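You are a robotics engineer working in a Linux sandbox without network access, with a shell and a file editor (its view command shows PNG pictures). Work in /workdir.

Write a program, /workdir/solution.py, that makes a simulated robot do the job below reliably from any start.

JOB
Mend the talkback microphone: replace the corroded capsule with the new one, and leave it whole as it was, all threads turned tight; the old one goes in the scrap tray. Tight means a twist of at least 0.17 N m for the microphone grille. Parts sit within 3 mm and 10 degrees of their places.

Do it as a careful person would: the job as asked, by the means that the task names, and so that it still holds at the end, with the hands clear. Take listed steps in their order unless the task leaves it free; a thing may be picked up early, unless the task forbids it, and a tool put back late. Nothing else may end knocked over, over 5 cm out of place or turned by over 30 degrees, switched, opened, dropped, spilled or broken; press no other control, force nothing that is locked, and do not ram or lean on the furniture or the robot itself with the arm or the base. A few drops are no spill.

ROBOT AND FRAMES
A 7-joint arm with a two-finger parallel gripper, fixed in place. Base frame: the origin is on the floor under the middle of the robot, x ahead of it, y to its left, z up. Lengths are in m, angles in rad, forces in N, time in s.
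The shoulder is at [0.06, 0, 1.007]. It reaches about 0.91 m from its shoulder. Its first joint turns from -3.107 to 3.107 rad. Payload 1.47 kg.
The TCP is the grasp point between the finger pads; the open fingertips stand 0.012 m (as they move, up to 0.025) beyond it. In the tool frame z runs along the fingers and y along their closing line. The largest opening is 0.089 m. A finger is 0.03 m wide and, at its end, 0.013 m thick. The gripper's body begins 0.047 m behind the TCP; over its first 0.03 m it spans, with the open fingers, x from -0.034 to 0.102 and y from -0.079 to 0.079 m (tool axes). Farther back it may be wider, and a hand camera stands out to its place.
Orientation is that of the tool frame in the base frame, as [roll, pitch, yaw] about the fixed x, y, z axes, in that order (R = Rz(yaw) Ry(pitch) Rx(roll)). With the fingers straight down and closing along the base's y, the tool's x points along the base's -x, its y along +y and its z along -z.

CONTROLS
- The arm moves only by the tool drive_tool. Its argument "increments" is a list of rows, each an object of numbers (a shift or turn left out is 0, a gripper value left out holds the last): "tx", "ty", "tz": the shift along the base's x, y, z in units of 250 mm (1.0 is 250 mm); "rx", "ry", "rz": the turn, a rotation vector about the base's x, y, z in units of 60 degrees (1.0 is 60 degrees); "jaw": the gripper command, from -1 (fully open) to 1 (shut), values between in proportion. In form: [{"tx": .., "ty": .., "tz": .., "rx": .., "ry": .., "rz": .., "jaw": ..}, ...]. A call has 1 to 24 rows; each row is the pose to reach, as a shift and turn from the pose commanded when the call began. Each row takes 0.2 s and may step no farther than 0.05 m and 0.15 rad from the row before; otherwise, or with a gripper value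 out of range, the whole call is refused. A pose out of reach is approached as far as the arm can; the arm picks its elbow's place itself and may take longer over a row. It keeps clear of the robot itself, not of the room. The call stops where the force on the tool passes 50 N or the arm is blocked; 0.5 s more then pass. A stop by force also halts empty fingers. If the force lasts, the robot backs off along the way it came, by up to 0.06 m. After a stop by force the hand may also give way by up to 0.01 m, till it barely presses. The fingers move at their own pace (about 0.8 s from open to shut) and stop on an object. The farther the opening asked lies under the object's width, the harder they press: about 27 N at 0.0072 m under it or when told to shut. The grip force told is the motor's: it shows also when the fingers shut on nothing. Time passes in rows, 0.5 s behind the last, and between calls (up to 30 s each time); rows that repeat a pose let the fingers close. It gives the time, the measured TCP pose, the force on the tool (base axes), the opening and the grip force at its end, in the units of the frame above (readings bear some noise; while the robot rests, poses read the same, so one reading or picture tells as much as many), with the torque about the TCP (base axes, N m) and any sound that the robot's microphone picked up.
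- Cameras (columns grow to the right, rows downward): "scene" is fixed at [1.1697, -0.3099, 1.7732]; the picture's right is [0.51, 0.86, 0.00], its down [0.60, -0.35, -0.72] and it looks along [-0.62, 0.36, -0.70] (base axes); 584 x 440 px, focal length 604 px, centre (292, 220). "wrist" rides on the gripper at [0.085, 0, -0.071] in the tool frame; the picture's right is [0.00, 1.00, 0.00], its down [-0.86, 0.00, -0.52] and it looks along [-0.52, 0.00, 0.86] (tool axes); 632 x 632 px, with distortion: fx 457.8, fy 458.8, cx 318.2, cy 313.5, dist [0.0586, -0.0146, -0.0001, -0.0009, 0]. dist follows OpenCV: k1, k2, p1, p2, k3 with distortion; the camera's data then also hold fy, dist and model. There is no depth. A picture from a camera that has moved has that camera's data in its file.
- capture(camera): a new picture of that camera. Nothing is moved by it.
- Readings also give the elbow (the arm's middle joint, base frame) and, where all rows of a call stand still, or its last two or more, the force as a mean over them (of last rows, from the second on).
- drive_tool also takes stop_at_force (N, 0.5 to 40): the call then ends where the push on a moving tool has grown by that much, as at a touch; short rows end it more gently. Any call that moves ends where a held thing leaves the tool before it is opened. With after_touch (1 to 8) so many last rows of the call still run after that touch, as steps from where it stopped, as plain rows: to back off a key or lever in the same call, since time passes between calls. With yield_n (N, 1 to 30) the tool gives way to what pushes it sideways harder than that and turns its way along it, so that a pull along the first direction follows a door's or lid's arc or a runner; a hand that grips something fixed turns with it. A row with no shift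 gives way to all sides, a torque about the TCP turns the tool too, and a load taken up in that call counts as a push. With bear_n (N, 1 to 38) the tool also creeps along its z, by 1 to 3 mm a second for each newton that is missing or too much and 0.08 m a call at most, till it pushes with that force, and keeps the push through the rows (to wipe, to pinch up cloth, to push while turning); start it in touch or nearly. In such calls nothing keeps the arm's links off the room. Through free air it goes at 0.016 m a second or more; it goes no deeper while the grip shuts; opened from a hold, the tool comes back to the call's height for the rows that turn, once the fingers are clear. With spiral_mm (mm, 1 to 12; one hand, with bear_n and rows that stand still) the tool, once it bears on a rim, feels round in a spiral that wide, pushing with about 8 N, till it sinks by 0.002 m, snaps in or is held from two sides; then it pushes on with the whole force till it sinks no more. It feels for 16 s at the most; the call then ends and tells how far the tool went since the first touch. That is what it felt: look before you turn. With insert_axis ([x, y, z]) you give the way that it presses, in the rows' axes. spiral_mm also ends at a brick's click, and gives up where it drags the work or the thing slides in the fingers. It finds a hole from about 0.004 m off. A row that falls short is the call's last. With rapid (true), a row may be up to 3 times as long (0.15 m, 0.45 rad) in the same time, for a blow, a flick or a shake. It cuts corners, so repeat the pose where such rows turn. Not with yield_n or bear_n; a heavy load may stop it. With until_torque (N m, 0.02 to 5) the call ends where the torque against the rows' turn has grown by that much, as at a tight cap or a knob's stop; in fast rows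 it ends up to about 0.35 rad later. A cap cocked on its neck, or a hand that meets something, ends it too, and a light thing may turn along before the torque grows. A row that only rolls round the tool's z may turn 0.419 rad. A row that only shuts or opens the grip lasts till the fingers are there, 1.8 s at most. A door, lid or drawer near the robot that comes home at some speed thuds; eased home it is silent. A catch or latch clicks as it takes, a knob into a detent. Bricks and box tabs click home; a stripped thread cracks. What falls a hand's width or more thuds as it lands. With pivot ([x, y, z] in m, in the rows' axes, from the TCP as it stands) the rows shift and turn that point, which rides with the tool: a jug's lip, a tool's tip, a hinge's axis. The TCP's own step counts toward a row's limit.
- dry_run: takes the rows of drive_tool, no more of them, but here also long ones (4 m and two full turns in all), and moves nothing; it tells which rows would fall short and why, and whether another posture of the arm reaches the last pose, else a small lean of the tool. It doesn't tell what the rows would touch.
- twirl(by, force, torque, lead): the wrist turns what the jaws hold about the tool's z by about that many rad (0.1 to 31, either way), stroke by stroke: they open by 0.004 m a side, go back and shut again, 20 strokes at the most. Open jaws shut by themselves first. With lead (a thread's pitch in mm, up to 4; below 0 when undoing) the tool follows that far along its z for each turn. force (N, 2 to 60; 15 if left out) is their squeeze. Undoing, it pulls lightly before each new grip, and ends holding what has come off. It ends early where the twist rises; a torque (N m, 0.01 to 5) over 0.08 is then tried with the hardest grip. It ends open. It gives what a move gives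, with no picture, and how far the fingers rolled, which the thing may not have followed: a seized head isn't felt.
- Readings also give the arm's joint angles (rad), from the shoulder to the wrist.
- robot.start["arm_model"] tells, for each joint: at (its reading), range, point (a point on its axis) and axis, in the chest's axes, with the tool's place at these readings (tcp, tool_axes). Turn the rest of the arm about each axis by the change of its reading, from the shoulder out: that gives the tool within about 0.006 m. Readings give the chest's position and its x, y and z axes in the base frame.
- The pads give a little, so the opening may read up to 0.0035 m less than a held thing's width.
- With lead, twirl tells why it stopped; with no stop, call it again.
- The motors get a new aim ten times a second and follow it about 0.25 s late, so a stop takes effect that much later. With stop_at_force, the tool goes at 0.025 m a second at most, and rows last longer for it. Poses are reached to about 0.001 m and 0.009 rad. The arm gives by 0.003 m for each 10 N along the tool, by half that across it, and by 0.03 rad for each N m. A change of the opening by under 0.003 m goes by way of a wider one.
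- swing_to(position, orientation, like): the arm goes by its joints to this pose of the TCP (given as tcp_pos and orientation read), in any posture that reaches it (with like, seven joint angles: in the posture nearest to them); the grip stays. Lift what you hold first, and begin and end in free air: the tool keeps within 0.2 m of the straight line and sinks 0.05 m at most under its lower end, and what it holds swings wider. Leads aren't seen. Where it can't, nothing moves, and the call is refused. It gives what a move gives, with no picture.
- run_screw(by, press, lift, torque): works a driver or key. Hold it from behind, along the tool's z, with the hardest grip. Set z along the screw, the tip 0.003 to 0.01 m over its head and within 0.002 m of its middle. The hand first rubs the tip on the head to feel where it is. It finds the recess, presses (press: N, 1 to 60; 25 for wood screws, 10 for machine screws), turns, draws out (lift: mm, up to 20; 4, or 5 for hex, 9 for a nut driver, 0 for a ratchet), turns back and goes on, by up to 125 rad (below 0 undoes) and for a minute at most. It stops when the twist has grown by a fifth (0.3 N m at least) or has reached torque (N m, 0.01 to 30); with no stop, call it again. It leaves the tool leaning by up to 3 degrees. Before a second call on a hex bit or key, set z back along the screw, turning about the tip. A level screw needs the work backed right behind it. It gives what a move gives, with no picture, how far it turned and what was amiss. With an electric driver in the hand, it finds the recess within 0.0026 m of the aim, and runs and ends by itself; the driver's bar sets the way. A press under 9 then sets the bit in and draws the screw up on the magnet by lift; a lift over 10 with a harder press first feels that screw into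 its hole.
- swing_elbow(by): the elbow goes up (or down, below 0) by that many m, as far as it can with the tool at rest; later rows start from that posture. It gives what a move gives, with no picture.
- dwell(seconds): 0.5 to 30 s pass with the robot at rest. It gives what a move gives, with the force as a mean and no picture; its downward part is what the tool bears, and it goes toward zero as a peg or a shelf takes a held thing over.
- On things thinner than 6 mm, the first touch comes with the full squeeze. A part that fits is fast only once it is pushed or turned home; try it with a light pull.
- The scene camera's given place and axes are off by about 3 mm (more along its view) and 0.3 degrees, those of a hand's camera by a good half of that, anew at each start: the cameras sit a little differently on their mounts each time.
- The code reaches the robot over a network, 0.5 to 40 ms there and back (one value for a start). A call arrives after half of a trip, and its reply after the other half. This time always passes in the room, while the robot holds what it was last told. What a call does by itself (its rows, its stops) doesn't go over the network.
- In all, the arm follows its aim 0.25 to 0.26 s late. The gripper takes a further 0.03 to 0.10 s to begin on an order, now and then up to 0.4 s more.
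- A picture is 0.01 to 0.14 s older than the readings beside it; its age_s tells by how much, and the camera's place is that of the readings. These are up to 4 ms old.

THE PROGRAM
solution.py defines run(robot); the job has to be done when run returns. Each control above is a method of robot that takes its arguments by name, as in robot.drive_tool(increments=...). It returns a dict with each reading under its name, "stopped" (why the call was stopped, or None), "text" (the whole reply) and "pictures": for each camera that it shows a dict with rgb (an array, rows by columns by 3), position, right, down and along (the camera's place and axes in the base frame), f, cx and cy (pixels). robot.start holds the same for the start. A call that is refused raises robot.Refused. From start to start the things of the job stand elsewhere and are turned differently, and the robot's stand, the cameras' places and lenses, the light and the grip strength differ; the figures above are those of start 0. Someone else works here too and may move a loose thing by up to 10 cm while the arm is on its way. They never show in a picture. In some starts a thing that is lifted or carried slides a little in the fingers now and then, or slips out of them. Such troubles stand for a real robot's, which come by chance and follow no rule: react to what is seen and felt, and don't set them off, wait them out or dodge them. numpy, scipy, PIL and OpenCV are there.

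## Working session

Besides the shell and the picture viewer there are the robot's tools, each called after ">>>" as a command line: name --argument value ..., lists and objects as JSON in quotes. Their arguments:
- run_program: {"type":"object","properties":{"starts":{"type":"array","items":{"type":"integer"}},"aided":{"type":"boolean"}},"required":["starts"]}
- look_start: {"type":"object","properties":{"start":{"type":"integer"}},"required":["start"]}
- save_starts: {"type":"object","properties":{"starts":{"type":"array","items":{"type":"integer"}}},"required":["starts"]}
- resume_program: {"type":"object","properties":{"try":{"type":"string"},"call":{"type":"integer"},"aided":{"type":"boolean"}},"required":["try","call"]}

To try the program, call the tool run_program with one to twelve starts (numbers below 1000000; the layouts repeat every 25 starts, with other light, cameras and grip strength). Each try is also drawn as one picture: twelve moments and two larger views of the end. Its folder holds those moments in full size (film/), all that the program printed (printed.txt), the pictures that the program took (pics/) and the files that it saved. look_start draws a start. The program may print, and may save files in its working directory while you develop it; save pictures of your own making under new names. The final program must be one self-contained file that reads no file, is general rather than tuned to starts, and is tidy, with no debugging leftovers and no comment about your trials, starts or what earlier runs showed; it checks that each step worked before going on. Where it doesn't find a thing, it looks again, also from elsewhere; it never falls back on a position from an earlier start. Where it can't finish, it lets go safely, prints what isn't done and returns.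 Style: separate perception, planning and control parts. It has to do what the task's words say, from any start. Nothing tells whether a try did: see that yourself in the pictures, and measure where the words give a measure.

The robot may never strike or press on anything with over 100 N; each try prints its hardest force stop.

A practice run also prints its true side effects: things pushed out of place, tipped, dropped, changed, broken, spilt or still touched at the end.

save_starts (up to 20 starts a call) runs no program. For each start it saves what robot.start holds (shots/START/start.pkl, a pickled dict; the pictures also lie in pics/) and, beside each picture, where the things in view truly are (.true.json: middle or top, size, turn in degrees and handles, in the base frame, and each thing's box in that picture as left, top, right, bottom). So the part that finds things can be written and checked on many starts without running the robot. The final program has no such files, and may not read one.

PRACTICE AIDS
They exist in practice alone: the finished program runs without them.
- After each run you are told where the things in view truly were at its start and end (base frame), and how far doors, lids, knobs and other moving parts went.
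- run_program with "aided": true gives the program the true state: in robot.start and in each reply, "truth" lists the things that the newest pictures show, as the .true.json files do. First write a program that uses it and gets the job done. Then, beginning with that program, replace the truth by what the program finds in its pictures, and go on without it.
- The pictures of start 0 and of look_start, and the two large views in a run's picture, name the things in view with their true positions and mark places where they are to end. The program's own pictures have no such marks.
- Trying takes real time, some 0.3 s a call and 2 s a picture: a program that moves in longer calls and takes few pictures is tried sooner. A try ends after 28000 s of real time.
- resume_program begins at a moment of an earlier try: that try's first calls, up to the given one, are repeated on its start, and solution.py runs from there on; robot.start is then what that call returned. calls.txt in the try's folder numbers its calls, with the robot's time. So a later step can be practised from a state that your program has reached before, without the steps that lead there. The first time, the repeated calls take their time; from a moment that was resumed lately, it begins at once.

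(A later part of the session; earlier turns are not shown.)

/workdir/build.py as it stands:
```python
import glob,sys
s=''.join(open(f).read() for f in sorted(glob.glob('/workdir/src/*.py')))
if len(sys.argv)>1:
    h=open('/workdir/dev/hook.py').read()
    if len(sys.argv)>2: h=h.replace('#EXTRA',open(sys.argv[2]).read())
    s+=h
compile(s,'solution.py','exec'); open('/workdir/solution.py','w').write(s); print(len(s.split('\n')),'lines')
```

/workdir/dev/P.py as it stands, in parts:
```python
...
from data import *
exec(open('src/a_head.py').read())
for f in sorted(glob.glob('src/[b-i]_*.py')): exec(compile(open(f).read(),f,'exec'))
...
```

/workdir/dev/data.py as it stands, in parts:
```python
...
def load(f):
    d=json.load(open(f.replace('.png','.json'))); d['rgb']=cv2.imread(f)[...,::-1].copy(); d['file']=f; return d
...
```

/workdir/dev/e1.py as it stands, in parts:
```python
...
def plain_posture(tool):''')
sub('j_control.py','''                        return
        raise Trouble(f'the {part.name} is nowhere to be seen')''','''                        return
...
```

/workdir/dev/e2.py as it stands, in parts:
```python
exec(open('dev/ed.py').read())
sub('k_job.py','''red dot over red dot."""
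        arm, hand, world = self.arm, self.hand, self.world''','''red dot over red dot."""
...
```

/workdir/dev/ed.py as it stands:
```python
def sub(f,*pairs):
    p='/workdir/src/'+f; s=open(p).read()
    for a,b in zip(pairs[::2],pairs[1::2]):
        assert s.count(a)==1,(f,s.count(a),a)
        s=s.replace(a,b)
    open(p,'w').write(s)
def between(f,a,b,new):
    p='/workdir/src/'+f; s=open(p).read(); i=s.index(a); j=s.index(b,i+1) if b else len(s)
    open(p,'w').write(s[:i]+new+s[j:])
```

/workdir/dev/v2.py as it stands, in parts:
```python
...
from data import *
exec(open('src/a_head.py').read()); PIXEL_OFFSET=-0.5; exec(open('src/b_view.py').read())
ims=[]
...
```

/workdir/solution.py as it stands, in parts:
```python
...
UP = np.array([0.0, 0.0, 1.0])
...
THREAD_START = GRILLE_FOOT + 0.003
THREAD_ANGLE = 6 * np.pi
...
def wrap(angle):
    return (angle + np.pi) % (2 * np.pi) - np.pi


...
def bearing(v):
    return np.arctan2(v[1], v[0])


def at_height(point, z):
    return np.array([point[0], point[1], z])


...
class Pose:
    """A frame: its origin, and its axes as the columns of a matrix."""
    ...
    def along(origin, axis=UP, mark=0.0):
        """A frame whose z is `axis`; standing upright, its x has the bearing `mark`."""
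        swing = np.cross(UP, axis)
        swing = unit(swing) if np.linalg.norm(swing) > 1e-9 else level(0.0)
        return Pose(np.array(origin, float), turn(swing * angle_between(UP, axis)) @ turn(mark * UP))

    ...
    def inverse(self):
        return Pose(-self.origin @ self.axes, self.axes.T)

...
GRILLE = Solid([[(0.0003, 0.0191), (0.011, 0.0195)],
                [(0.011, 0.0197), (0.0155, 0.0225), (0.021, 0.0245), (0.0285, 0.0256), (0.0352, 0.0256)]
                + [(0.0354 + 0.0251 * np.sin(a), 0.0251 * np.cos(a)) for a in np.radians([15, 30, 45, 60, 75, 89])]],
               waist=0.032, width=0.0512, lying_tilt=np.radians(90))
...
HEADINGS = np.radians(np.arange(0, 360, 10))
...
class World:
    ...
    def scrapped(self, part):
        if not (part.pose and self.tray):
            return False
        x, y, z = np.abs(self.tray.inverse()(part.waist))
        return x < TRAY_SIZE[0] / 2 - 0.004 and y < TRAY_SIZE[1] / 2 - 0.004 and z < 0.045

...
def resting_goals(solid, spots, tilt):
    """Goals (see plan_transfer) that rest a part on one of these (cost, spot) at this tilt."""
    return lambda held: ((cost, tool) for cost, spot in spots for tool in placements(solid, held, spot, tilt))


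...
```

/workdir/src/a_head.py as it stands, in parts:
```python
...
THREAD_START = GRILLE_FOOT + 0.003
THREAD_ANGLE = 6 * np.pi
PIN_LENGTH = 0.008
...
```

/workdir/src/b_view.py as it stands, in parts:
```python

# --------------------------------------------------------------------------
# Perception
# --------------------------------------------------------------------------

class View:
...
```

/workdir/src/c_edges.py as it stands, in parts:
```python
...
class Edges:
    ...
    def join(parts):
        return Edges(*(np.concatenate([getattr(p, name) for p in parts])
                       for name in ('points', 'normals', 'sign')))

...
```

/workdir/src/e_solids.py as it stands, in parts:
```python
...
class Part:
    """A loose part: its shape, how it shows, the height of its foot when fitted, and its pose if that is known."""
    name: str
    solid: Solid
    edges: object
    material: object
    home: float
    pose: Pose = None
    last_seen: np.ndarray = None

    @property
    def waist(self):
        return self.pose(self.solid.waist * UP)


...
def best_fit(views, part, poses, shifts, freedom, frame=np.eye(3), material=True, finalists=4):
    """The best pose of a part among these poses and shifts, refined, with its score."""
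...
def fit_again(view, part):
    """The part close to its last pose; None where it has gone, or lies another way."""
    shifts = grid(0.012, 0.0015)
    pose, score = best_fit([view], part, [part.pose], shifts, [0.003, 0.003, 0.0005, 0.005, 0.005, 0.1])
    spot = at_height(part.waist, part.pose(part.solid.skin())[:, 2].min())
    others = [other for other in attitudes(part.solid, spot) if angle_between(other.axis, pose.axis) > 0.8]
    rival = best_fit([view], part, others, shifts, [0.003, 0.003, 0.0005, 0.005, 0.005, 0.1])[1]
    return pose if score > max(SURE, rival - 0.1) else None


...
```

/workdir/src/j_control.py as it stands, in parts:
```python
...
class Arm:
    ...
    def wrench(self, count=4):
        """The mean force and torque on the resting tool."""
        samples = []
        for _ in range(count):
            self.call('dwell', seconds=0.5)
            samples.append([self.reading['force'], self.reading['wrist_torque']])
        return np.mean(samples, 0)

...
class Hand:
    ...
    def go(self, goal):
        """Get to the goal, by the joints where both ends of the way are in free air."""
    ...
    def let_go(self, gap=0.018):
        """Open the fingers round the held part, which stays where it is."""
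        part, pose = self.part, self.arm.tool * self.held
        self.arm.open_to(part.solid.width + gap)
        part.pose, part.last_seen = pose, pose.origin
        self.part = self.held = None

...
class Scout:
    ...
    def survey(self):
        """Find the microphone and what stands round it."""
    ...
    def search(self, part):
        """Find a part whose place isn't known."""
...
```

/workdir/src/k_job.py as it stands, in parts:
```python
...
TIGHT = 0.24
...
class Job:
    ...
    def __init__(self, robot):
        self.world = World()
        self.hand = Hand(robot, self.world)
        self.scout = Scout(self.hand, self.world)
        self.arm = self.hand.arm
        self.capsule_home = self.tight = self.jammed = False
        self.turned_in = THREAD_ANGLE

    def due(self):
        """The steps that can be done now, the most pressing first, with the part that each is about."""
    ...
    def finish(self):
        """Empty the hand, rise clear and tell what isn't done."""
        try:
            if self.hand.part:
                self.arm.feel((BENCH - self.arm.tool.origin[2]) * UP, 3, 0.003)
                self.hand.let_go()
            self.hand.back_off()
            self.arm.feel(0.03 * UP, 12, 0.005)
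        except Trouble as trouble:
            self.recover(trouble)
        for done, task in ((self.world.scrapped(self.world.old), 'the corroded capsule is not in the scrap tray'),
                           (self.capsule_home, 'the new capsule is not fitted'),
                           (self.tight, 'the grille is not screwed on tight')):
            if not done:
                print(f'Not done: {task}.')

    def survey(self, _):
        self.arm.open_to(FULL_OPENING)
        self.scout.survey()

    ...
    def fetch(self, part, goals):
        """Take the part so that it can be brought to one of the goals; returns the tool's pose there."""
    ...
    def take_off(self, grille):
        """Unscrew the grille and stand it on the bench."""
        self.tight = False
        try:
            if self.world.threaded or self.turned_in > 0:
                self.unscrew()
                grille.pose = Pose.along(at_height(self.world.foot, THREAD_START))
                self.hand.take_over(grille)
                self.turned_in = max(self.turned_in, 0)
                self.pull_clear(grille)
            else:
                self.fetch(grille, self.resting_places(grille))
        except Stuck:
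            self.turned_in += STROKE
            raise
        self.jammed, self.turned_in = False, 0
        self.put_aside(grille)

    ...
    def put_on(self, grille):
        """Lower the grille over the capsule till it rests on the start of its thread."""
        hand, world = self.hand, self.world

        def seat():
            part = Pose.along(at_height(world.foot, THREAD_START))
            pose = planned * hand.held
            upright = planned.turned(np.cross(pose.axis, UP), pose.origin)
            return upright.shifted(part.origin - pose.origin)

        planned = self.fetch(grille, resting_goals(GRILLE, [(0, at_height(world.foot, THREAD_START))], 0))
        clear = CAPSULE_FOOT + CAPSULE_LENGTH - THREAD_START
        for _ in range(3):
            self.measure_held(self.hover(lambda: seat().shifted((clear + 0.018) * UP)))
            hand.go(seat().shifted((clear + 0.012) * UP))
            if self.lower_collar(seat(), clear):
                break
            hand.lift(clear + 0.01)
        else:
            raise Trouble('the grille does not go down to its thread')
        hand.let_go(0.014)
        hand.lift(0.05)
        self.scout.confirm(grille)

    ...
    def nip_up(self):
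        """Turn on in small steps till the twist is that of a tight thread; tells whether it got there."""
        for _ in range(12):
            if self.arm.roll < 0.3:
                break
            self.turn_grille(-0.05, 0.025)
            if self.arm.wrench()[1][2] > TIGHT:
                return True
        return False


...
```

>>> run_program --starts '[100,101,102,103,104,105,106,107,108,109,110,111]'

```text
start 100: the program ran to its end; ended at 369 s after 244 calls; force stops 0; side effects: none; picture: runs/036_start100/film.png
truly, at the start (base frame, m): talkback microphone middle [0.57, 0.253, 0.812], turned -106.0 degrees; new capsule middle [0.547, 0.399, 0.786], turned -32.0 degrees; microphone grille middle [0.57, 0.253, 0.884], turned -106.0 degrees; talk scrap top [0.53, 0.109, 0.764], turned -88.0 degrees
truly, at the end (base frame, m): talkback microphone middle [0.57, 0.254, 0.812], turned -106.0 degrees; microphone grille middle [0.57, 0.254, 0.884], turned 2.0 degrees; corroded capsule middle [0.531, 0.11, 0.784], turned -171.0 degrees; talk scrap top [0.53, 0.109, 0.764], turned -88.0 degrees; white capsule block middle [0.547, 0.399, 0.767], turned -52.0 degrees; scrap tray middle [0.53, 0.109, 0.773], turned -88.0 degrees; tester key middle [0.838, 0.315, 0.782], slid to -0.0 (shut 0.0, open 0.002); duster middle [0.812, 0.142, 0.76]; battery tester middle [0.85, 0.34, 0.775], turned 0.0 degrees
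truly, parts that move: tester key slides from 0 (shut) to 2 (open) mm: -0 at the start, -0 to -0 on the way, -0 at the end; spring contact slides from 0 (shut) to 3 (open) mm: -0 at the start, -0 to -0 on the way, -0 at the end; charger switch turns from -12 (shut) to 12 (open) degrees: -12 at the start, -12 to -12 on the way, -12 at the end

start 101: the program ran to its end; ended at 358 s after 230 calls; force stops 0; side effects: none; picture: runs/036_start101/film.png
truly, at the start (base frame, m): talkback microphone middle [0.622, 0.204, 0.812], turned -122.0 degrees; new capsule middle [0.636, 0.364, 0.786], turned -101.0 degrees; microphone grille middle [0.622, 0.204, 0.884], turned -122.0 degrees; talk scrap top [0.613, 0.032, 0.764], turned -93.0 degrees
truly, at the end (base frame, m): talkback microphone middle [0.623, 0.204, 0.812], turned -122.0 degrees; microphone grille middle [0.623, 0.204, 0.884], turned -45.0 degrees; corroded capsule middle [0.615, 0.036, 0.784], turned -165.0 degrees; talk scrap top [0.613, 0.032, 0.764], turned -93.0 degrees; white capsule block middle [0.636, 0.364, 0.767], turned -121.0 degrees; scrap tray middle [0.613, 0.032, 0.773], turned -93.0 degrees; tester key middle [0.938, 0.265, 0.782], slid to -0.0 (shut 0.0, open 0.002); duster middle [0.912, 0.092, 0.76]; battery tester middle [0.95, 0.29, 0.775], turned 0.0 degrees
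truly, parts that move: tester key slides from 0 (shut) to 2 (open) mm: -0 at the start, -0 to -0 on the way, -0 at the end; charger switch turns from -12 (shut) to 12 (open) degrees: -12 at the start, -12 to -12 on the way, -12 at the end

start 102: the program ran to its end; ended at 420 s after 282 calls; force stops 0; side effects: none; picture: runs/036_start102/film.png
truly, at the start (base frame, m): talkback microphone middle [0.317, 0.573, 0.812], turned -42.0 degrees; new capsule middle [0.182, 0.634, 0.786], turned -38.0 degrees; microphone grille middle [0.317, 0.573, 0.884], turned -42.0 degrees; talk scrap top [0.382, 0.442, 0.764], turned -56.0 degrees; white capsule block middle [0.182, 0.634, 0.767], turned -58.0 degrees
truly, at the end (base frame, m): talkback microphone middle [0.317, 0.573, 0.812], turned -43.0 degrees; microphone grille middle [0.317, 0.573, 0.884], turned 78.0 degrees; corroded capsule middle [0.382, 0.444, 0.784], turned -92.0 degrees; talk scrap top [0.382, 0.442, 0.764], turned -56.0 degrees; scrap tray middle [0.382, 0.442, 0.773], turned -56.0 degrees; white capsule block middle [0.181, 0.635, 0.767], turned -58.0 degrees; tester key middle [0.476, 0.78, 0.782], slid to -0.0 (shut 0.0, open 0.002); battery tester middle [0.467, 0.806, 0.775], turned 45.0 degrees; duster middle [0.58, 0.639, 0.76]; charger switch middle [0.319, 0.923, 0.789], turned to -12.0 degrees (shut -12.0, open 12.0)
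truly, parts that move: tester key slides from 0 (shut) to 2 (open) mm: -0 at the start, -0 to -0 on the way, -0 at the end; charger switch turns from -12 (shut) to 12 (open) degrees: -12 at the start, -12 to -12 on the way, -12 at the end; spring contact slides from 0 (shut) to 3 (open) mm: -0 at the start, -0 to -0 on the way, -0 at the end
Trouble: the grille is not where it was

start 103: the program ran to its end; ended at 377 s after 255 calls; force stops 0; side effects: none; picture: runs/036_start103/film.png
truly, at the start (base frame, m): talkback microphone middle [0.592, 0.208, 0.812], turned -102.0 degrees; new capsule middle [0.582, 0.335, 0.786], turned -73.0 degrees; microphone grille middle [0.592, 0.208, 0.884], turned -102.0 degrees; talk scrap top [0.608, 0.047, 0.764], turned -90.0 degrees; scrap tray middle [0.608, 0.047, 0.773], turned -90.0 degrees; white capsule block middle [0.582, 0.335, 0.767], turned -93.0 degrees
truly, at the end (base frame, m): talkback microphone middle [0.593, 0.208, 0.812], turned -102.0 degrees; microphone grille middle [0.593, 0.208, 0.884], turned -88.0 degrees; corroded capsule middle [0.61, 0.049, 0.784], turned -92.0 degrees; talk scrap top [0.608, 0.047, 0.764], turned -90.0 degrees; white capsule block middle [0.582, 0.335, 0.767], turned -93.0 degrees; scrap tray middle [0.608, 0.047, 0.773], turned -90.0 degrees; tester key middle [0.888, 0.265, 0.782], slid to -0.0 (shut 0.0, open 0.002); duster middle [0.862, 0.092, 0.76]; battery tester middle [0.9, 0.29, 0.775], turned 0.0 degrees
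truly, parts that move: tester key slides from 0 (shut) to 2 (open) mm: -0 at the start, -0 to -0 on the way, -0 at the end; spring contact slides from 0 (shut) to 3 (open) mm: -0 at the start, -0 to -0 on the way, -0 at the end; charger switch turns from -12 (shut) to 12 (open) degrees: -12 at the start, -12 to -12 on the way, -12 at the end

start 104: the program ran to its end; ended at 367 s after 230 calls; force stops 0; side effects: none; picture: runs/036_start104/film.png
truly, at the start (base frame, m): talkback microphone middle [0.703, 0.213, 0.812], turned -63.0 degrees; new capsule middle [0.725, 0.385, 0.786], turned -53.0 degrees; microphone grille middle [0.703, 0.213, 0.884], turned -63.0 degrees; talk scrap top [0.689, 0.035, 0.764], turned -105.0 degrees
truly, at the end (base frame, m): talkback microphone middle [0.704, 0.213, 0.812], turned -63.0 degrees; microphone grille middle [0.704, 0.213, 0.884], turned 26.0 degrees; corroded capsule middle [0.691, 0.038, 0.784], turned -93.0 degrees; talk scrap top [0.689, 0.035, 0.764], turned -105.0 degrees; white capsule block middle [0.725, 0.385, 0.767], turned -73.0 degrees; scrap tray middle [0.689, 0.035, 0.773], turned -105.0 degrees; duster middle [0.962, 0.092, 0.76]
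truly, parts that move: tester key slides from 0 (shut) to 2 (open) mm: -0 at the start, -0 to -0 on the way, -0 at the end; spring contact slides from 0 (shut) to 3 (open) mm: -0 at the start, -0 to -0 on the way, -0 at the end; charger switch turns from -12 (shut) to 12 (open) degrees: -12 at the start, -12 to -12 on the way, -12 at the end

start 105: the program ran to its end; ended at 377 s after 255 calls; force stops 0; side effects: none; picture: runs/036_start105/film.png
truly, at the start (base frame, m): talkback microphone middle [0.567, 0.272, 0.812], turned -88.0 degrees; new capsule middle [0.417, 0.345, 0.786], turned -92.0 degrees; microphone grille middle [0.567, 0.272, 0.884], turned -88.0 degrees; talk scrap top [0.463, 0.126, 0.764], turned -67.0 degrees; white capsule block middle [0.417, 0.345, 0.767], turned -112.0 degrees
truly, at the end (base frame, m): talkback microphone middle [0.567, 0.272, 0.812], turned -88.0 degrees; microphone grille middle [0.567, 0.272, 0.884], turned -52.0 degrees; corroded capsule middle [0.464, 0.13, 0.784], turned -87.0 degrees; talk scrap top [0.463, 0.126, 0.764], turned -67.0 degrees; white capsule block middle [0.417, 0.345, 0.767], turned -112.0 degrees; scrap tray middle [0.463, 0.126, 0.773], turned -67.0 degrees; battery tester middle [0.8, 0.34, 0.775], turned 0.0 degrees; duster middle [0.762, 0.142, 0.76]
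truly, parts that move: spring contact slides from 0 (shut) to 3 (open) mm: -0 at the start, -0 to -0 on the way, -0 at the end; tester key slides from 0 (shut) to 2 (open) mm: -0 at the start, -0 to -0 on the way, -0 at the end; charger switch turns from -12 (shut) to 12 (open) degrees: -12 at the start, -12 to -12 on the way, -12 at the end

start 106: the program ran to its end; ended at 411 s after 271 calls; force stops 0; side effects: none; picture: runs/036_start106/film.png
truly, at the start (base frame, m): talkback microphone middle [0.554, 0.234, 0.812], turned -92.0 degrees; new capsule middle [0.585, 0.424, 0.786], turned -86.0 degrees; microphone grille middle [0.554, 0.234, 0.884], turned -92.0 degrees; talk scrap top [0.515, 0.093, 0.764], turned -89.0 degrees; scrap tray middle [0.515, 0.093, 0.773], turned -89.0 degrees
truly, at the end (base frame, m): talkback microphone middle [0.554, 0.233, 0.812], turned -92.0 degrees; microphone grille middle [0.554, 0.233, 0.884], turned -51.0 degrees; corroded capsule middle [0.517, 0.096, 0.784], turned -112.0 degrees; talk scrap top [0.516, 0.093, 0.764], turned -89.0 degrees; scrap tray middle [0.516, 0.093, 0.773], turned -89.0 degrees; white capsule block middle [0.585, 0.424, 0.767], turned -106.0 degrees; duster middle [0.812, 0.142, 0.76]; tester key middle [0.838, 0.315, 0.782], slid to -0.0 (shut 0.0, open 0.002); battery tester middle [0.85, 0.34, 0.775], turned 0.0 degrees
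truly, parts that move: tester key slides from 0 (shut) to 2 (open) mm: -0 at the start, -0 to -0 on the way, -0 at the end; spring contact slides from 0 (shut) to 3 (open) mm: -0 at the start, -0 to -0 on the way, -0 at the end
Trouble: the grille is not where it was

start 107: the program ran to its end; ended at 395 s after 279 calls; force stops 0; side effects: none; picture: runs/036_start107/film.png
truly, at the start (base frame, m): talkback microphone middle [0.626, 0.175, 0.812], turned -103.0 degrees; new capsule middle [0.625, 0.313, 0.786], turned -59.0 degrees; microphone grille middle [0.626, 0.175, 0.884], turned -103.0 degrees; talk scrap top [0.556, 0.0, 0.764], turned -98.0 degrees
truly, at the end (base frame, m): talkback microphone middle [0.626, 0.175, 0.812], turned -103.0 degrees; microphone grille middle [0.626, 0.175, 0.884], turned -14.0 degrees; corroded capsule middle [0.557, 0.003, 0.784], turned -153.0 degrees; talk scrap top [0.557, 0.0, 0.764], turned -98.0 degrees; white capsule block middle [0.625, 0.313, 0.767], turned -79.0 degrees; scrap tray middle [0.557, 0.0, 0.773], turned -98.0 degrees; duster middle [0.862, 0.042, 0.76]; battery tester middle [0.9, 0.24, 0.775], turned 0.0 degrees
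truly, parts that move: tester key slides from 0 (shut) to 2 (open) mm: -0 at the start, -0 to -0 on the way, -0 at the end; spring contact slides from 0 (shut) to 3 (open) mm: -0 at the start, -0 to -0 on the way, -0 at the end; charger switch turns from -12 (shut) to 12 (open) degrees: -12 at the start, -12 to -12 on the way, -12 at the end

start 108: the program ran to its end; ended at 356 s after 227 calls; force stops 0; side effects: none; picture: runs/036_start108/film.png
truly, at the start (base frame, m): talkback microphone middle [0.611, 0.255, 0.812], turned -96.0 degrees; new capsule middle [0.585, 0.425, 0.786], turned -97.0 degrees; microphone grille middle [0.611, 0.255, 0.884], turned -96.0 degrees; talk scrap top [0.596, 0.111, 0.764], turned -87.0 degrees; scrap tray middle [0.596, 0.111, 0.773], turned -87.0 degrees
truly, at the end (base frame, m): talkback microphone middle [0.611, 0.255, 0.812], turned -96.0 degrees; microphone grille middle [0.611, 0.255, 0.884], turned -82.0 degrees; corroded capsule middle [0.598, 0.115, 0.784], turned -106.0 degrees; talk scrap top [0.596, 0.111, 0.764], turned -87.0 degrees; scrap tray middle [0.596, 0.111, 0.773], turned -87.0 degrees; white capsule block middle [0.585, 0.425, 0.767], turned -117.0 degrees; tester key middle [0.938, 0.315, 0.782], slid to -0.0 (shut 0.0, open 0.002); duster middle [0.912, 0.142, 0.76]; battery tester middle [0.95, 0.34, 0.775], turned 0.0 degrees
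truly, parts that move: tester key slides from 0 (shut) to 2 (open) mm: -0 at the start, -0 to -0 on the way, -0 at the end; charger switch turns from -12 (shut) to 12 (open) degrees: -12 at the start, -12 to -12 on the way, -12 at the end

start 109: the program ran to its end; ended at 416 s after 286 calls; force stops 0; side effects: none; picture: runs/036_start109/film.png
truly, at the start (base frame, m): talkback microphone middle [0.547, 0.263, 0.812], turned -92.0 degrees; new capsule middle [0.489, 0.398, 0.786], turned -69.0 degrees; microphone grille middle [0.547, 0.263, 0.884], turned -92.0 degrees; talk scrap top [0.513, 0.089, 0.764], turned -80.0 degrees; scrap tray middle [0.513, 0.089, 0.773], turned -80.0 degrees
truly, at the end (base frame, m): talkback microphone middle [0.547, 0.263, 0.812], turned -92.0 degrees; microphone grille middle [0.547, 0.263, 0.884], turned -67.0 degrees; corroded capsule middle [0.514, 0.094, 0.784], turned -101.0 degrees; talk scrap top [0.513, 0.089, 0.764], turned -80.0 degrees; white capsule block middle [0.489, 0.398, 0.767], turned -89.0 degrees; scrap tray middle [0.513, 0.089, 0.773], turned -80.0 degrees; tester key middle [0.838, 0.315, 0.782], slid to -0.0 (shut 0.0, open 0.002); duster middle [0.812, 0.142, 0.76]; battery tester middle [0.85, 0.34, 0.775], turned 0.0 degrees; charger switch middle [0.828, 0.528, 0.789], turned to -12.0 degrees (shut -12.0, open 12.0)
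truly, parts that move: tester key slides from 0 (shut) to 2 (open) mm: -0 at the start, -0 to -0 on the way, -0 at the end; charger switch turns from -12 (shut) to 12 (open) degrees: -12 at the start, -12 to -12 on the way, -12 at the end; spring contact slides from 0 (shut) to 3 (open) mm: -0 at the start, -0 to -0 on the way, -0 at the end

start 110: the program ran to its end; ended at 371 s after 251 calls; force stops 0; side effects: none; picture: runs/036_start110/film.png
truly, at the start (base frame, m): talkback microphone middle [0.234, 0.518, 0.812], turned -26.0 degrees; new capsule middle [0.136, 0.677, 0.786], turned -24.0 degrees; microphone grille middle [0.234, 0.518, 0.884], turned -26.0 degrees; talk scrap top [0.352, 0.392, 0.764], turned -36.0 degrees; scrap tray middle [0.352, 0.392, 0.773], turned -36.0 degrees; white capsule block middle [0.136, 0.677, 0.767], turned -44.0 degrees
truly, at the end (base frame, m): talkback microphone middle [0.235, 0.518, 0.812], turned -26.0 degrees; microphone grille middle [0.235, 0.518, 0.884], turned 5.0 degrees; corroded capsule middle [0.352, 0.395, 0.784], turned -36.0 degrees; talk scrap top [0.352, 0.392, 0.764], turned -36.0 degrees; scrap tray middle [0.352, 0.392, 0.773], turned -36.0 degrees; white capsule block middle [0.136, 0.677, 0.767], turned -44.0 degrees; tester key middle [0.405, 0.78, 0.782], slid to -0.0 (shut 0.0, open 0.002); duster middle [0.509, 0.639, 0.76]; battery tester middle [0.396, 0.806, 0.775], turned 45.0 degrees; charger switch middle [0.248, 0.923, 0.789], turned to -12.0 degrees (shut -12.0, open 12.0)
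truly, parts that move: tester key slides from 0 (shut) to 2 (open) mm: -0 at the start, -0 to -0 on the way, -0 at the end; charger switch turns from -12 (shut) to 12 (open) degrees: -12 at the start, -12 to -12 on the way, -12 at the end

start 111: the program ran to its end; ended at 421 s after 280 calls; force stops 0; side effects: none; picture: runs/036_start111/film.png
truly, at the start (base frame, m): talkback microphone middle [0.583, 0.154, 0.812], turned -85.0 degrees; new capsule middle [0.618, 0.28, 0.786], turned -62.0 degrees; microphone grille middle [0.583, 0.154, 0.884], turned -85.0 degrees; talk scrap top [0.508, -0.026, 0.764], turned -92.0 degrees; white capsule block middle [0.618, 0.28, 0.767], turned -82.0 degrees
truly, at the end (base frame, m): talkback microphone middle [0.584, 0.154, 0.812], turned -85.0 degrees; microphone grille middle [0.584, 0.154, 0.884], turned 3.0 degrees; corroded capsule middle [0.511, -0.024, 0.784], turned -104.0 degrees; talk scrap top [0.509, -0.026, 0.764], turned -92.0 degrees; white capsule block middle [0.618, 0.281, 0.767], turned -82.0 degrees; scrap tray middle [0.509, -0.026, 0.773], turned -92.0 degrees; duster middle [0.812, 0.042, 0.76]
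truly, parts that move: tester key slides from 0 (shut) to 2 (open) mm: -0 at the start, -0 to -0 on the way, -0 at the end; charger switch turns from -12 (shut) to 12 (open) degrees: -12 at the start, -12 to -12 on the way, -12 at the end; spring contact slides from 0 (shut) to 3 (open) mm: -0 at the start, -0 to -0 on the way, -0 at the end
Trouble: the grille is not where it was
```

View /workdir/runs/036_start102/film.png

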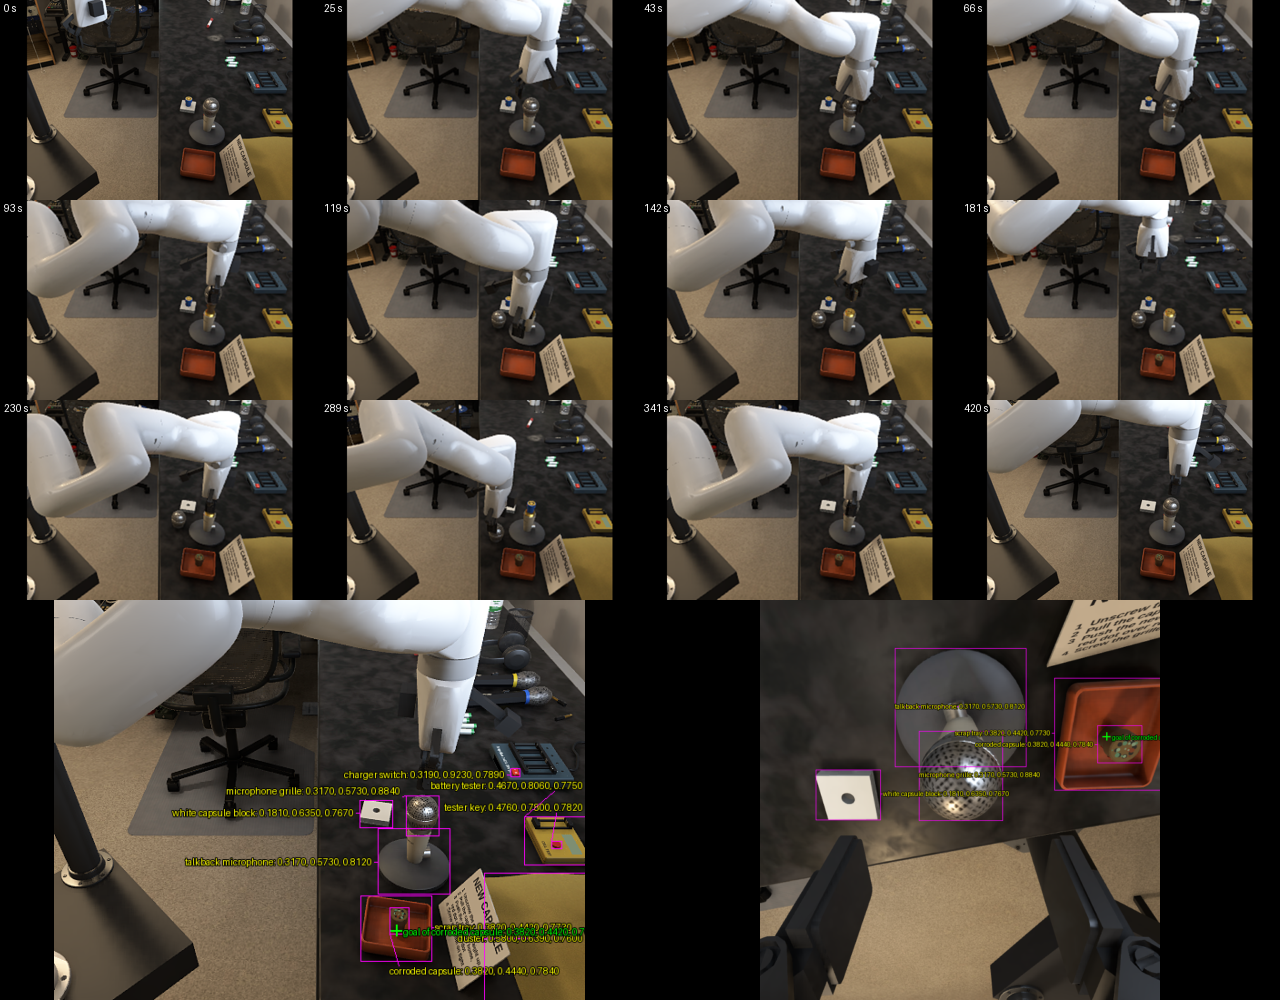

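```bash
cd /workdir; cat > dev/tyaw.py <<'E'
import pickle,glob,numpy as np
for d in sorted(glob.glob('runs/030_*'))+['runs/029_start%d'%s for s in (2,5,7,8,9)]:
    L=pickle.load(open(d+'/log.pkl','rb')); seq=[]
    for r in L:
        t=[x for x in r['truth'] or [] if x['name']=='microphone grille']
        if t:
            v=(r['label'][:5],round(t[0]['yaw']),int(t[0]['centre'][0]*100),int(t[0]['centre'][2]*1000))
            if not seq or seq[-1][1:]!=v[1:]: seq.append(v)
    print(d[5:],' '.join('%s:%d(%d,%d)'%s for s in seq))
E
python3 dev/tyaw.py
```

```text
030_start0 surve:-106(56,884) take_:-118(62,790) put_o:-117(68,790) put_o:-116(53,946) put_o:-110(56,887) screw:-103(56,884)
030_start10 surve:-26(23,884) take_:9(16,790) put_o:-2(24,947) put_o:-3(23,887) screw:1(23,884)
030_start12 surve:-72(54,884) take_:-13(51,790) put_o:-23(53,945) put_o:-23(54,887) screw:-18(54,884)
030_start13 surve:-78(56,884) take_:6(50,790) put_o:-3(59,947) put_o:-1(56,887) screw:4(56,884)
030_start15 surve:-33(21,884) take_:49(10,790) put_o:39(23,948) put_o:39(21,887) screw:44(21,884)
030_start19 surve:-57(24,884) take_:16(14,790) put_o:19(10,790) put_o:-1(27,945) put_o:1(24,887) screw:8(24,884)
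030_start21 surve:-38(56,884) take_:48(50,790) put_o:48(57,946) put_o:48(56,887) screw:52(56,884)
030_start22 surve:-83(69,884) take_:33(58,790) put_o:34(72,952) put_o:34(69,887) screw:40(69,884)
030_start23 surve:-70(56,884) take_:29(52,790) put_o:19(53,947) put_o:19(56,887) screw:23(56,884)
030_start24 surve:-76(50,884) take_:-39(52,790) put_o:-37(57,790) put_o:-45(52,944) put_o:-45(50,887) screw:-40(50,884)
030_start4 surve:-63(70,884) take_:28(64,790) plug_:27(63,790) put_o:17(71,947) put_o:17(70,887) screw:24(70,884)
029_start2 surve:-42(31,884) take_:83(22,790) put_o:68(34,944) put_o:67(31,887) screw:76(31,884)
029_start5 surve:-88(56,884) take_:-22(52,790) put_o:-32(59,946) put_o:-34(56,887) screw:-27(56,884)
029_start7 surve:-103(62,884) take_:-3(54,790) put_o:-13(62,947) put_o:-13(62,887) screw:-9(62,884)
029_start8 surve:-96(61,884) take_:-80(64,790) put_o:-86(60,934) put_o:-86(61,887) screw:-81(61,884)
029_start9 surve:-92(54,884) take_:-62(59,790) put_o:-72(55,946) put_o:-72(54,887) screw:-66(54,884)
```

```bash
cd /workdir; for s in 10 12 13 15 21 22 23; do echo -n "$s: "; awk '/^== /{st=$2} /dyaw/ && (st=="take_off"||st=="put_on"){printf "%s:%s:%s ", substr(st,1,3), substr($2,1,4), $NF}' runs/030_start$s/trace.txt; python3 - <<E
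import re,pickle,numpy as np
L=open('runs/030_start$s/trace.txt').read().split('== ')
t=[x for x in L if x.startswith('take_off')][0].split('\n')
tot=0;last=None
for l in t:
    m=re.search(r'roll ([-0-9.]+)',l)
    if m:
        r=float(m[1])
        if 'until_torque' in l: tot+=r-last
        last=r
P=pickle.load(open('runs/030_start$s/log.pkl','rb'))
y0=[x['yaw'] for r in P for x in r['truth'] or [] if x['name']=='microphone grille'][0]
print('| turned %.1f deg mod 360; y0 %.0f'%(np.degrees(tot)%360,y0), 'expected dyaw %.0f'%(((-(y0+np.degrees(tot)-90))+180)%360-180))
E
done
```

```text
10: tak:conf:14 put:conf:11 put:meas:12 put:conf:93 | turned 107.2 deg mod 360; y0 -26 expected dyaw 9
12: tak:conf:68 put:conf:68 put:meas:68 put:conf:113 | turned 107.7 deg mod 360; y0 -72 expected dyaw 54
13: tak:conf:58 put:conf:58 put:meas:57 put:conf:91 | turned 108.3 deg mod 360; y0 -78 expected dyaw 60
15: tak:conf:8 put:conf:8 put:meas:8 put:conf:51 | turned 107.2 deg mod 360; y0 -33 expected dyaw 16
21: tak:conf:26 put:conf:22 put:meas:22 put:conf:42 | turned 107.2 deg mod 360; y0 -38 expected dyaw 21
22: tak:conf:66 put:conf:65 put:meas:64 put:conf:56 | turned 107.7 deg mod 360; y0 -83 expected dyaw 65
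23: tak:conf:54 put:conf:51 put:meas:51 put:conf:71 | turned 107.2 deg mod 360; y0 -70 expected dyaw 53
```

```bash
cd /workdir; cp solution.py dev/solution_036.py; cp -r src dev/src_036; cat > dev/e3.py <<'E'
exec(open('dev/ed.py').read())
sub('e_solids.py','''    """A loose part: its shape, how it shows, the height of its foot when fitted, and its pose if that is known."""
''','''    """A loose part: its shape, how it shows, the height of its foot when fitted, and its pose if that is known.

    `mark` is how far it was turned about the vertical when the hand last let it go.
    """
''','''    last_seen: np.ndarray = None
''','''    last_seen: np.ndarray = None
    mark: float = 0.0
''','''    pose, score = best_fit([view], part, [part.pose], shifts, [0.003, 0.003, 0.0005, 0.005, 0.005, 0.1])
''','''    swivel = 0.1 if part.pose.tilt > 0.2 else 0
    pose, score = best_fit([view], part, [part.pose], shifts, [0.003, 0.003, 0.0005, 0.005, 0.005, swivel])
''')
sub('j_control.py','''        part.pose, part.last_seen = pose, pose.origin
''','''        part.pose, part.last_seen, part.mark = pose, pose.origin, bearing(pose.axes[:, 0])
''')
sub('k_job.py','''                grille.pose = Pose.along(at_height(self.world.foot, THREAD_START))
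''','''                grille.pose = Pose.along(at_height(self.world.foot, THREAD_START), UP, THREAD_ANGLE - self.turned_in)
''','''        """Lower the grille over the capsule till it rests on the start of its thread."""
        hand, world = self.hand, self.world

''','''        """Lower the grille over the capsule, if it can be the way round it was, till it rests on its thread."""
        hand, world = self.hand, self.world

        def on_neck(held):
            return [(3 * abs(wrap(mark)), Pose.along(at_height(world.foot, THREAD_START), UP, mark) * held.inverse())
                    for mark in HEADINGS]

''','''        planned = self.fetch(grille, resting_goals(GRILLE, [(0, at_height(world.foot, THREAD_START))], 0))
''','''        grille.pose = Pose.along(grille.pose.origin, grille.pose.axis, grille.mark)
        planned = self.fetch(grille, on_neck)
''','''        self.turned_in = THREAD_ANGLE

    def due''','''        self.turned_in, self.twist = THREAD_ANGLE, 0.0

    def due''','''            if self.arm.wrench()[1][2] > TIGHT:
                return True
''','''            self.twist = self.arm.wrench()[1][2]
            if self.twist > TIGHT:
                return True
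''')
between('k_job.py','''        for done, task in ((self.world.scrapped''','''    def survey(self, _):''','''        undone = [task for done, task in (
            (self.world.scrapped(self.world.old), 'the corroded capsule is not in the scrap tray'),
            (self.capsule_home, 'the new capsule is not fitted'),
            (self.tight, 'the grille is not screwed on tight')) if not done]
        print(f"Not done: {'; '.join(undone)}." if undone else f'Done; the grille is tight at {self.twist:.2f} N m.')

''')
sub('k_job.py','''"""Empty the hand, rise clear and tell what isn't done."""''','''"""Empty the hand, rise clear and tell how things stand."""''')
E
cat dev/ed.py; python3 dev/e3.py; python3 build.py; python3 dev/lint.py | head -3; sed -n '/def finish/,/def fetch/p' solution.py; python3 build.py dev
```

```text
def sub(f,*pairs):
    p='/workdir/src/'+f; s=open(p).read()
    for a,b in zip(pairs[::2],pairs[1::2]):
        assert s.count(a)==1,(f,s.count(a),a)
        s=s.replace(a,b)
    open(p,'w').write(s)
def between(f,a,b,new):
    p='/workdir/src/'+f; s=open(p).read(); i=s.index(a); j=s.index(b,i+1) if b else len(s)
    open(p,'w').write(s[:i]+new+s[j:])
2134 lines
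unused []
long []
trail [] blank3 []
    def finish(self):
        """Empty the hand, rise clear and tell how things stand."""
        try:
            if self.hand.part:
                self.arm.feel((BENCH - self.arm.tool.origin[2]) * UP, 3, 0.003)
                self.hand.let_go()
            self.hand.back_off()
            self.arm.feel(0.03 * UP, 12, 0.005)
        except Trouble as trouble:
            self.recover(trouble)
        undone = [task for done, task in (
            (self.world.scrapped(self.world.old), 'the corroded capsule is not in the scrap tray'),
            (self.capsule_home, 'the new capsule is not fitted'),
            (self.tight, 'the grille is not screwed on tight')) if not done]
        print(f"Not done: {'; '.join(undone)}." if undone else f'Done; the grille is tight at {self.twist:.2f} N m.')

    def survey(self, _):
        self.arm.open_to(FULL_OPENING)
        self.scout.survey()

    # Taking and putting down.

    def fetch(self, part, goals):
2197 lines
```

>>> run_program --starts '[0,12,19,22,4,24]' --aided true

```text
start 0: the program ran to its end; ended at 476 s after 290 calls; force stops 0; side effects: none; picture: runs/037_start0/film.png
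truly, at the start (base frame, m): talkback microphone middle [0.57, 0.253, 0.812], turned -106.0 degrees; new capsule middle [0.547, 0.399, 0.786], turned -32.0 degrees; microphone grille middle [0.57, 0.253, 0.884], turned -106.0 degrees; talk scrap top [0.53, 0.109, 0.764], turned -88.0 degrees
truly, at the end (base frame, m): talkback microphone middle [0.57, 0.254, 0.812], turned -106.0 degrees; microphone grille middle [0.57, 0.254, 0.884], turned -93.0 degrees; corroded capsule middle [0.533, 0.112, 0.784], turned -66.0 degrees; talk scrap top [0.53, 0.109, 0.764], turned -88.0 degrees; white capsule block middle [0.547, 0.399, 0.767], turned -52.0 degrees; scrap tray middle [0.53, 0.109, 0.773], turned -88.0 degrees; tester key middle [0.838, 0.315, 0.782], slid to -0.0 (shut 0.0, open 0.002); duster middle [0.812, 0.142, 0.76]; battery tester middle [0.85, 0.34, 0.775], turned 0.0 degrees; charger switch middle [0.828, 0.528, 0.789], turned to -12.0 degrees (shut -12.0, open 12.0)
truly, parts that move: tester key slides from 0 (shut) to 2 (open) mm: -0 at the start, -0 to -0 on the way, -0 at the end; spring contact slides from 0 (shut) to 3 (open) mm: -0 at the start, -0 to -0 on the way, -0 at the end; charger switch turns from -12 (shut) to 12 (open) degrees: -12 at the start, -12 to -12 on the way, -12 at the end
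Trouble: the grille is not where it was
Done; the grille is tight at 0.26 N m.
surve take_ scrap plug_ put_o searc put_o screw T 0.26 turned 18.9 sim 476 cpu 37 pics 26

start 12: the program ran to its end; ended at 364 s after 237 calls; force stops 0; side effects: none; picture: runs/037_start12/film.png
truly, at the start (base frame, m): talkback microphone middle [0.545, 0.153, 0.812], turned -72.0 degrees; new capsule middle [0.694, 0.26, 0.786], turned -70.0 degrees; microphone grille middle [0.545, 0.153, 0.884], turned -72.0 degrees; talk scrap top [0.53, -0.001, 0.764], turned -91.0 degrees
truly, at the end (base frame, m): talkback microphone middle [0.545, 0.154, 0.812], turned -72.0 degrees; microphone grille middle [0.545, 0.154, 0.884], turned -64.0 degrees; corroded capsule middle [0.532, 0.003, 0.784], turned -92.0 degrees; talk scrap top [0.53, -0.001, 0.764], turned -91.0 degrees; scrap tray middle [0.53, -0.001, 0.773], turned -91.0 degrees; white capsule block middle [0.694, 0.26, 0.767], turned -90.0 degrees; tester key middle [0.888, 0.215, 0.782], slid to -0.0 (shut 0.0, open 0.002); duster middle [0.862, 0.042, 0.76]; battery tester middle [0.9, 0.24, 0.775], turned 0.0 degrees
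truly, parts that move: tester key slides from 0 (shut) to 2 (open) mm: -0 at the start, -0 to -0 on the way, -0 at the end; charger switch turns from -12 (shut) to 12 (open) degrees: -12 at the start, -12 to -12 on the way, -12 at the end; spring contact slides from 0 (shut) to 3 (open) mm: -0 at the start, -0 to -0 on the way, -0 at the end
Done; the grille is tight at 0.25 N m.
surve take_ scrap plug_ put_o screw T 0.25 turned 18.8 sim 364 cpu 22 pics 21

start 19: the program ran to its end; ended at 429 s after 286 calls; force stops 0; side effects: none; picture: runs/037_start19/film.png
truly, at the start (base frame, m): talkback microphone middle [0.243, 0.48, 0.812], turned -57.0 degrees; new capsule middle [0.159, 0.613, 0.786], turned 3.0 degrees; microphone grille middle [0.243, 0.48, 0.884], turned -57.0 degrees; talk scrap top [0.319, 0.301, 0.764], turned -53.0 degrees; white capsule block middle [0.159, 0.613, 0.767], turned -17.0 degrees; scrap tray middle [0.319, 0.301, 0.773], turned -53.0 degrees
truly, at the end (base frame, m): talkback microphone middle [0.243, 0.48, 0.812], turned -58.0 degrees; microphone grille middle [0.243, 0.48, 0.884], turned -59.0 degrees; corroded capsule middle [0.319, 0.304, 0.784], turned -98.0 degrees; talk scrap top [0.319, 0.301, 0.764], turned -53.0 degrees; white capsule block middle [0.159, 0.613, 0.767], turned -17.0 degrees; scrap tray middle [0.319, 0.301, 0.773], turned -53.0 degrees; duster middle [0.509, 0.568, 0.76]
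truly, parts that move: tester key slides from 0 (shut) to 2 (open) mm: -0 at the start, -0 to -0 on the way, -0 at the end; charger switch turns from -12 (shut) to 12 (open) degrees: -12 at the start, -12 to -12 on the way, -12 at the end; spring contact slides from 0 (shut) to 3 (open) mm: -0 at the start, -0 to -0 on the way, -0 at the end
Trouble: the grille is not where it was
Done; the grille is tight at 0.30 N m.
surve take_ scrap plug_ put_o searc put_o screw T 0.30 turned 18.8 sim 429 cpu 32 pics 25

start 22: the program ran to its end; ended at 382 s after 246 calls; force stops 0; side effects: none; picture: runs/037_start22/film.png
truly, at the start (base frame, m): talkback microphone middle [0.69, 0.262, 0.812], turned -83.0 degrees; new capsule middle [0.618, 0.415, 0.786], turned -47.0 degrees; microphone grille middle [0.69, 0.262, 0.884], turned -83.0 degrees; talk scrap top [0.625, 0.095, 0.764], turned -68.0 degrees; scrap tray middle [0.625, 0.095, 0.773], turned -68.0 degrees
truly, at the end (base frame, m): talkback microphone middle [0.69, 0.262, 0.812], turned -84.0 degrees; microphone grille middle [0.69, 0.262, 0.884], turned -79.0 degrees; corroded capsule middle [0.626, 0.099, 0.784], turned -143.0 degrees; talk scrap top [0.625, 0.095, 0.764], turned -68.0 degrees; white capsule block middle [0.618, 0.415, 0.767], turned -67.0 degrees; scrap tray middle [0.625, 0.095, 0.773], turned -68.0 degrees; duster middle [0.912, 0.142, 0.76]; battery tester middle [0.95, 0.34, 0.775], turned 0.0 degrees; charger switch middle [0.928, 0.528, 0.789], turned to -12.0 degrees (shut -12.0, open 12.0)
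truly, parts that move: tester key slides from 0 (shut) to 2 (open) mm: -0 at the start, -0 to -0 on the way, -0 at the end; charger switch turns from -12 (shut) to 12 (open) degrees: -12 at the start, -12 to -12 on the way, -12 at the end; spring contact slides from 0 (shut) to 3 (open) mm: -0 at the start, -0 to -0 on the way, -0 at the end
Done; the grille is tight at 0.28 N m.
surve take_ scrap plug_ put_o screw T 0.28 turned 18.7 sim 382 cpu 20 pics 21

start 4: the program ran to its end; ended at 380 s after 254 calls; force stops 0; side effects: none; picture: runs/037_start4/film.png
truly, at the start (base frame, m): talkback microphone middle [0.703, 0.213, 0.812], turned -63.0 degrees; new capsule middle [0.725, 0.385, 0.786], turned -53.0 degrees; microphone grille middle [0.703, 0.213, 0.884], turned -63.0 degrees; talk scrap top [0.689, 0.035, 0.764], turned -105.0 degrees; scrap tray middle [0.689, 0.035, 0.773], turned -105.0 degrees
truly, at the end (base frame, m): talkback microphone middle [0.704, 0.213, 0.812], turned -63.0 degrees; microphone grille middle [0.704, 0.213, 0.884], turned -58.0 degrees; corroded capsule middle [0.689, 0.039, 0.784], turned -93.0 degrees; talk scrap top [0.689, 0.035, 0.764], turned -105.0 degrees; white capsule block middle [0.725, 0.385, 0.767], turned -73.0 degrees; scrap tray middle [0.689, 0.035, 0.773], turned -105.0 degrees; duster middle [0.962, 0.092, 0.76]
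truly, parts that move: tester key slides from 0 (shut) to 2 (open) mm: -0 at the start, -0 to -0 on the way, -0 at the end; spring contact slides from 0 (shut) to 3 (open) mm: -0 at the start, -0 to -0 on the way, -0 at the end; charger switch turns from -12 (shut) to 12 (open) degrees: -12 at the start, -12 to -12 on the way, -12 at the end
Done; the grille is tight at 0.30 N m.
surve take_ scrap plug_ put_o screw T 0.30 turned 18.7 sim 380 cpu 20 pics 21

start 24: the program ran to its end; ended at 354 s after 230 calls; force stops 0; side effects: none; picture: runs/037_start24/film.png
truly, at the start (base frame, m): talkback microphone middle [0.505, 0.277, 0.812], turned -76.0 degrees; new capsule middle [0.424, 0.42, 0.786], turned -56.0 degrees; microphone grille middle [0.505, 0.277, 0.884], turned -76.0 degrees; talk scrap top [0.481, 0.122, 0.764], turned -113.0 degrees; scrap tray middle [0.481, 0.122, 0.773], turned -113.0 degrees; white capsule block middle [0.424, 0.42, 0.767], turned -76.0 degrees
truly, at the end (base frame, m): talkback microphone middle [0.505, 0.277, 0.812], turned -76.0 degrees; microphone grille middle [0.505, 0.277, 0.884], turned -68.0 degrees; corroded capsule middle [0.483, 0.125, 0.784], turned -102.0 degrees; talk scrap top [0.481, 0.122, 0.764], turned -113.0 degrees; scrap tray middle [0.481, 0.122, 0.773], turned -113.0 degrees; white capsule block middle [0.424, 0.42, 0.767], turned -76.0 degrees
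truly, parts that move: spring contact slides from 0 (shut) to 3 (open) mm: -0 at the start, -0 to -0 on the way, -0 at the end; tester key slides from 0 (shut) to 2 (open) mm: -0 at the start, -0 to -0 on the way, -0 at the end; charger switch turns from -12 (shut) to 12 (open) degrees: -12 at the start, -12 to -12 on the way, -12 at the end
Done; the grille is tight at 0.25 N m.
surve take_ scrap plug_ put_o screw T 0.25 turned 18.6 sim 354 cpu 21 pics 21
```

```bash
cd /workdir; cat > dev/e4.py <<'E'
exec(open('dev/ed.py').read())
sub('a_head.py','THREAD_ANGLE = 6 * np.pi','THREAD_ANGLE = 18.75')
sub('k_job.py','''            return [(3 * abs(wrap(mark)), Pose.along(at_height(world.foot, THREAD_START), UP, mark) * held.inverse())
                    for mark in HEADINGS]
''','''            neck = at_height(world.foot, THREAD_START)
            return [(3 * abs(wrap(off)), Pose.along(neck, UP, THREAD_ANGLE + off) * held.inverse()) for off in HEADINGS]
''')
sub('b_view.py','''# --------------------------------------------------------------------------

class View''','''# --------------------------------------------------------------------------


class View''')
sub('j_control.py','''# --------------------------------------------------------------------------

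class Trouble''','''# --------------------------------------------------------------------------


class Trouble''')
E
python3 dev/e4.py; python3 build.py; python3 dev/lint.py | head -5;  grep -c 'DEV HOOK\|FORCED\|truth\|open(' solution.py
```

```text
2136 lines
unused []
long []
trail [] blank3 []
[(20, '# The bench and the parts.  Heights on a part count from its own foot.'), (49, '# The robot.'), (55, 'SLIDE = 0.022  # how far a held part may slide in the fingers'), (173, '# Perception'), (877, '# Planning'), (1260, '# Control'), (1801, '# The job'), (1886, '# Taking and putting down.'), (1937, '# The steps of the repair.')]
0
```

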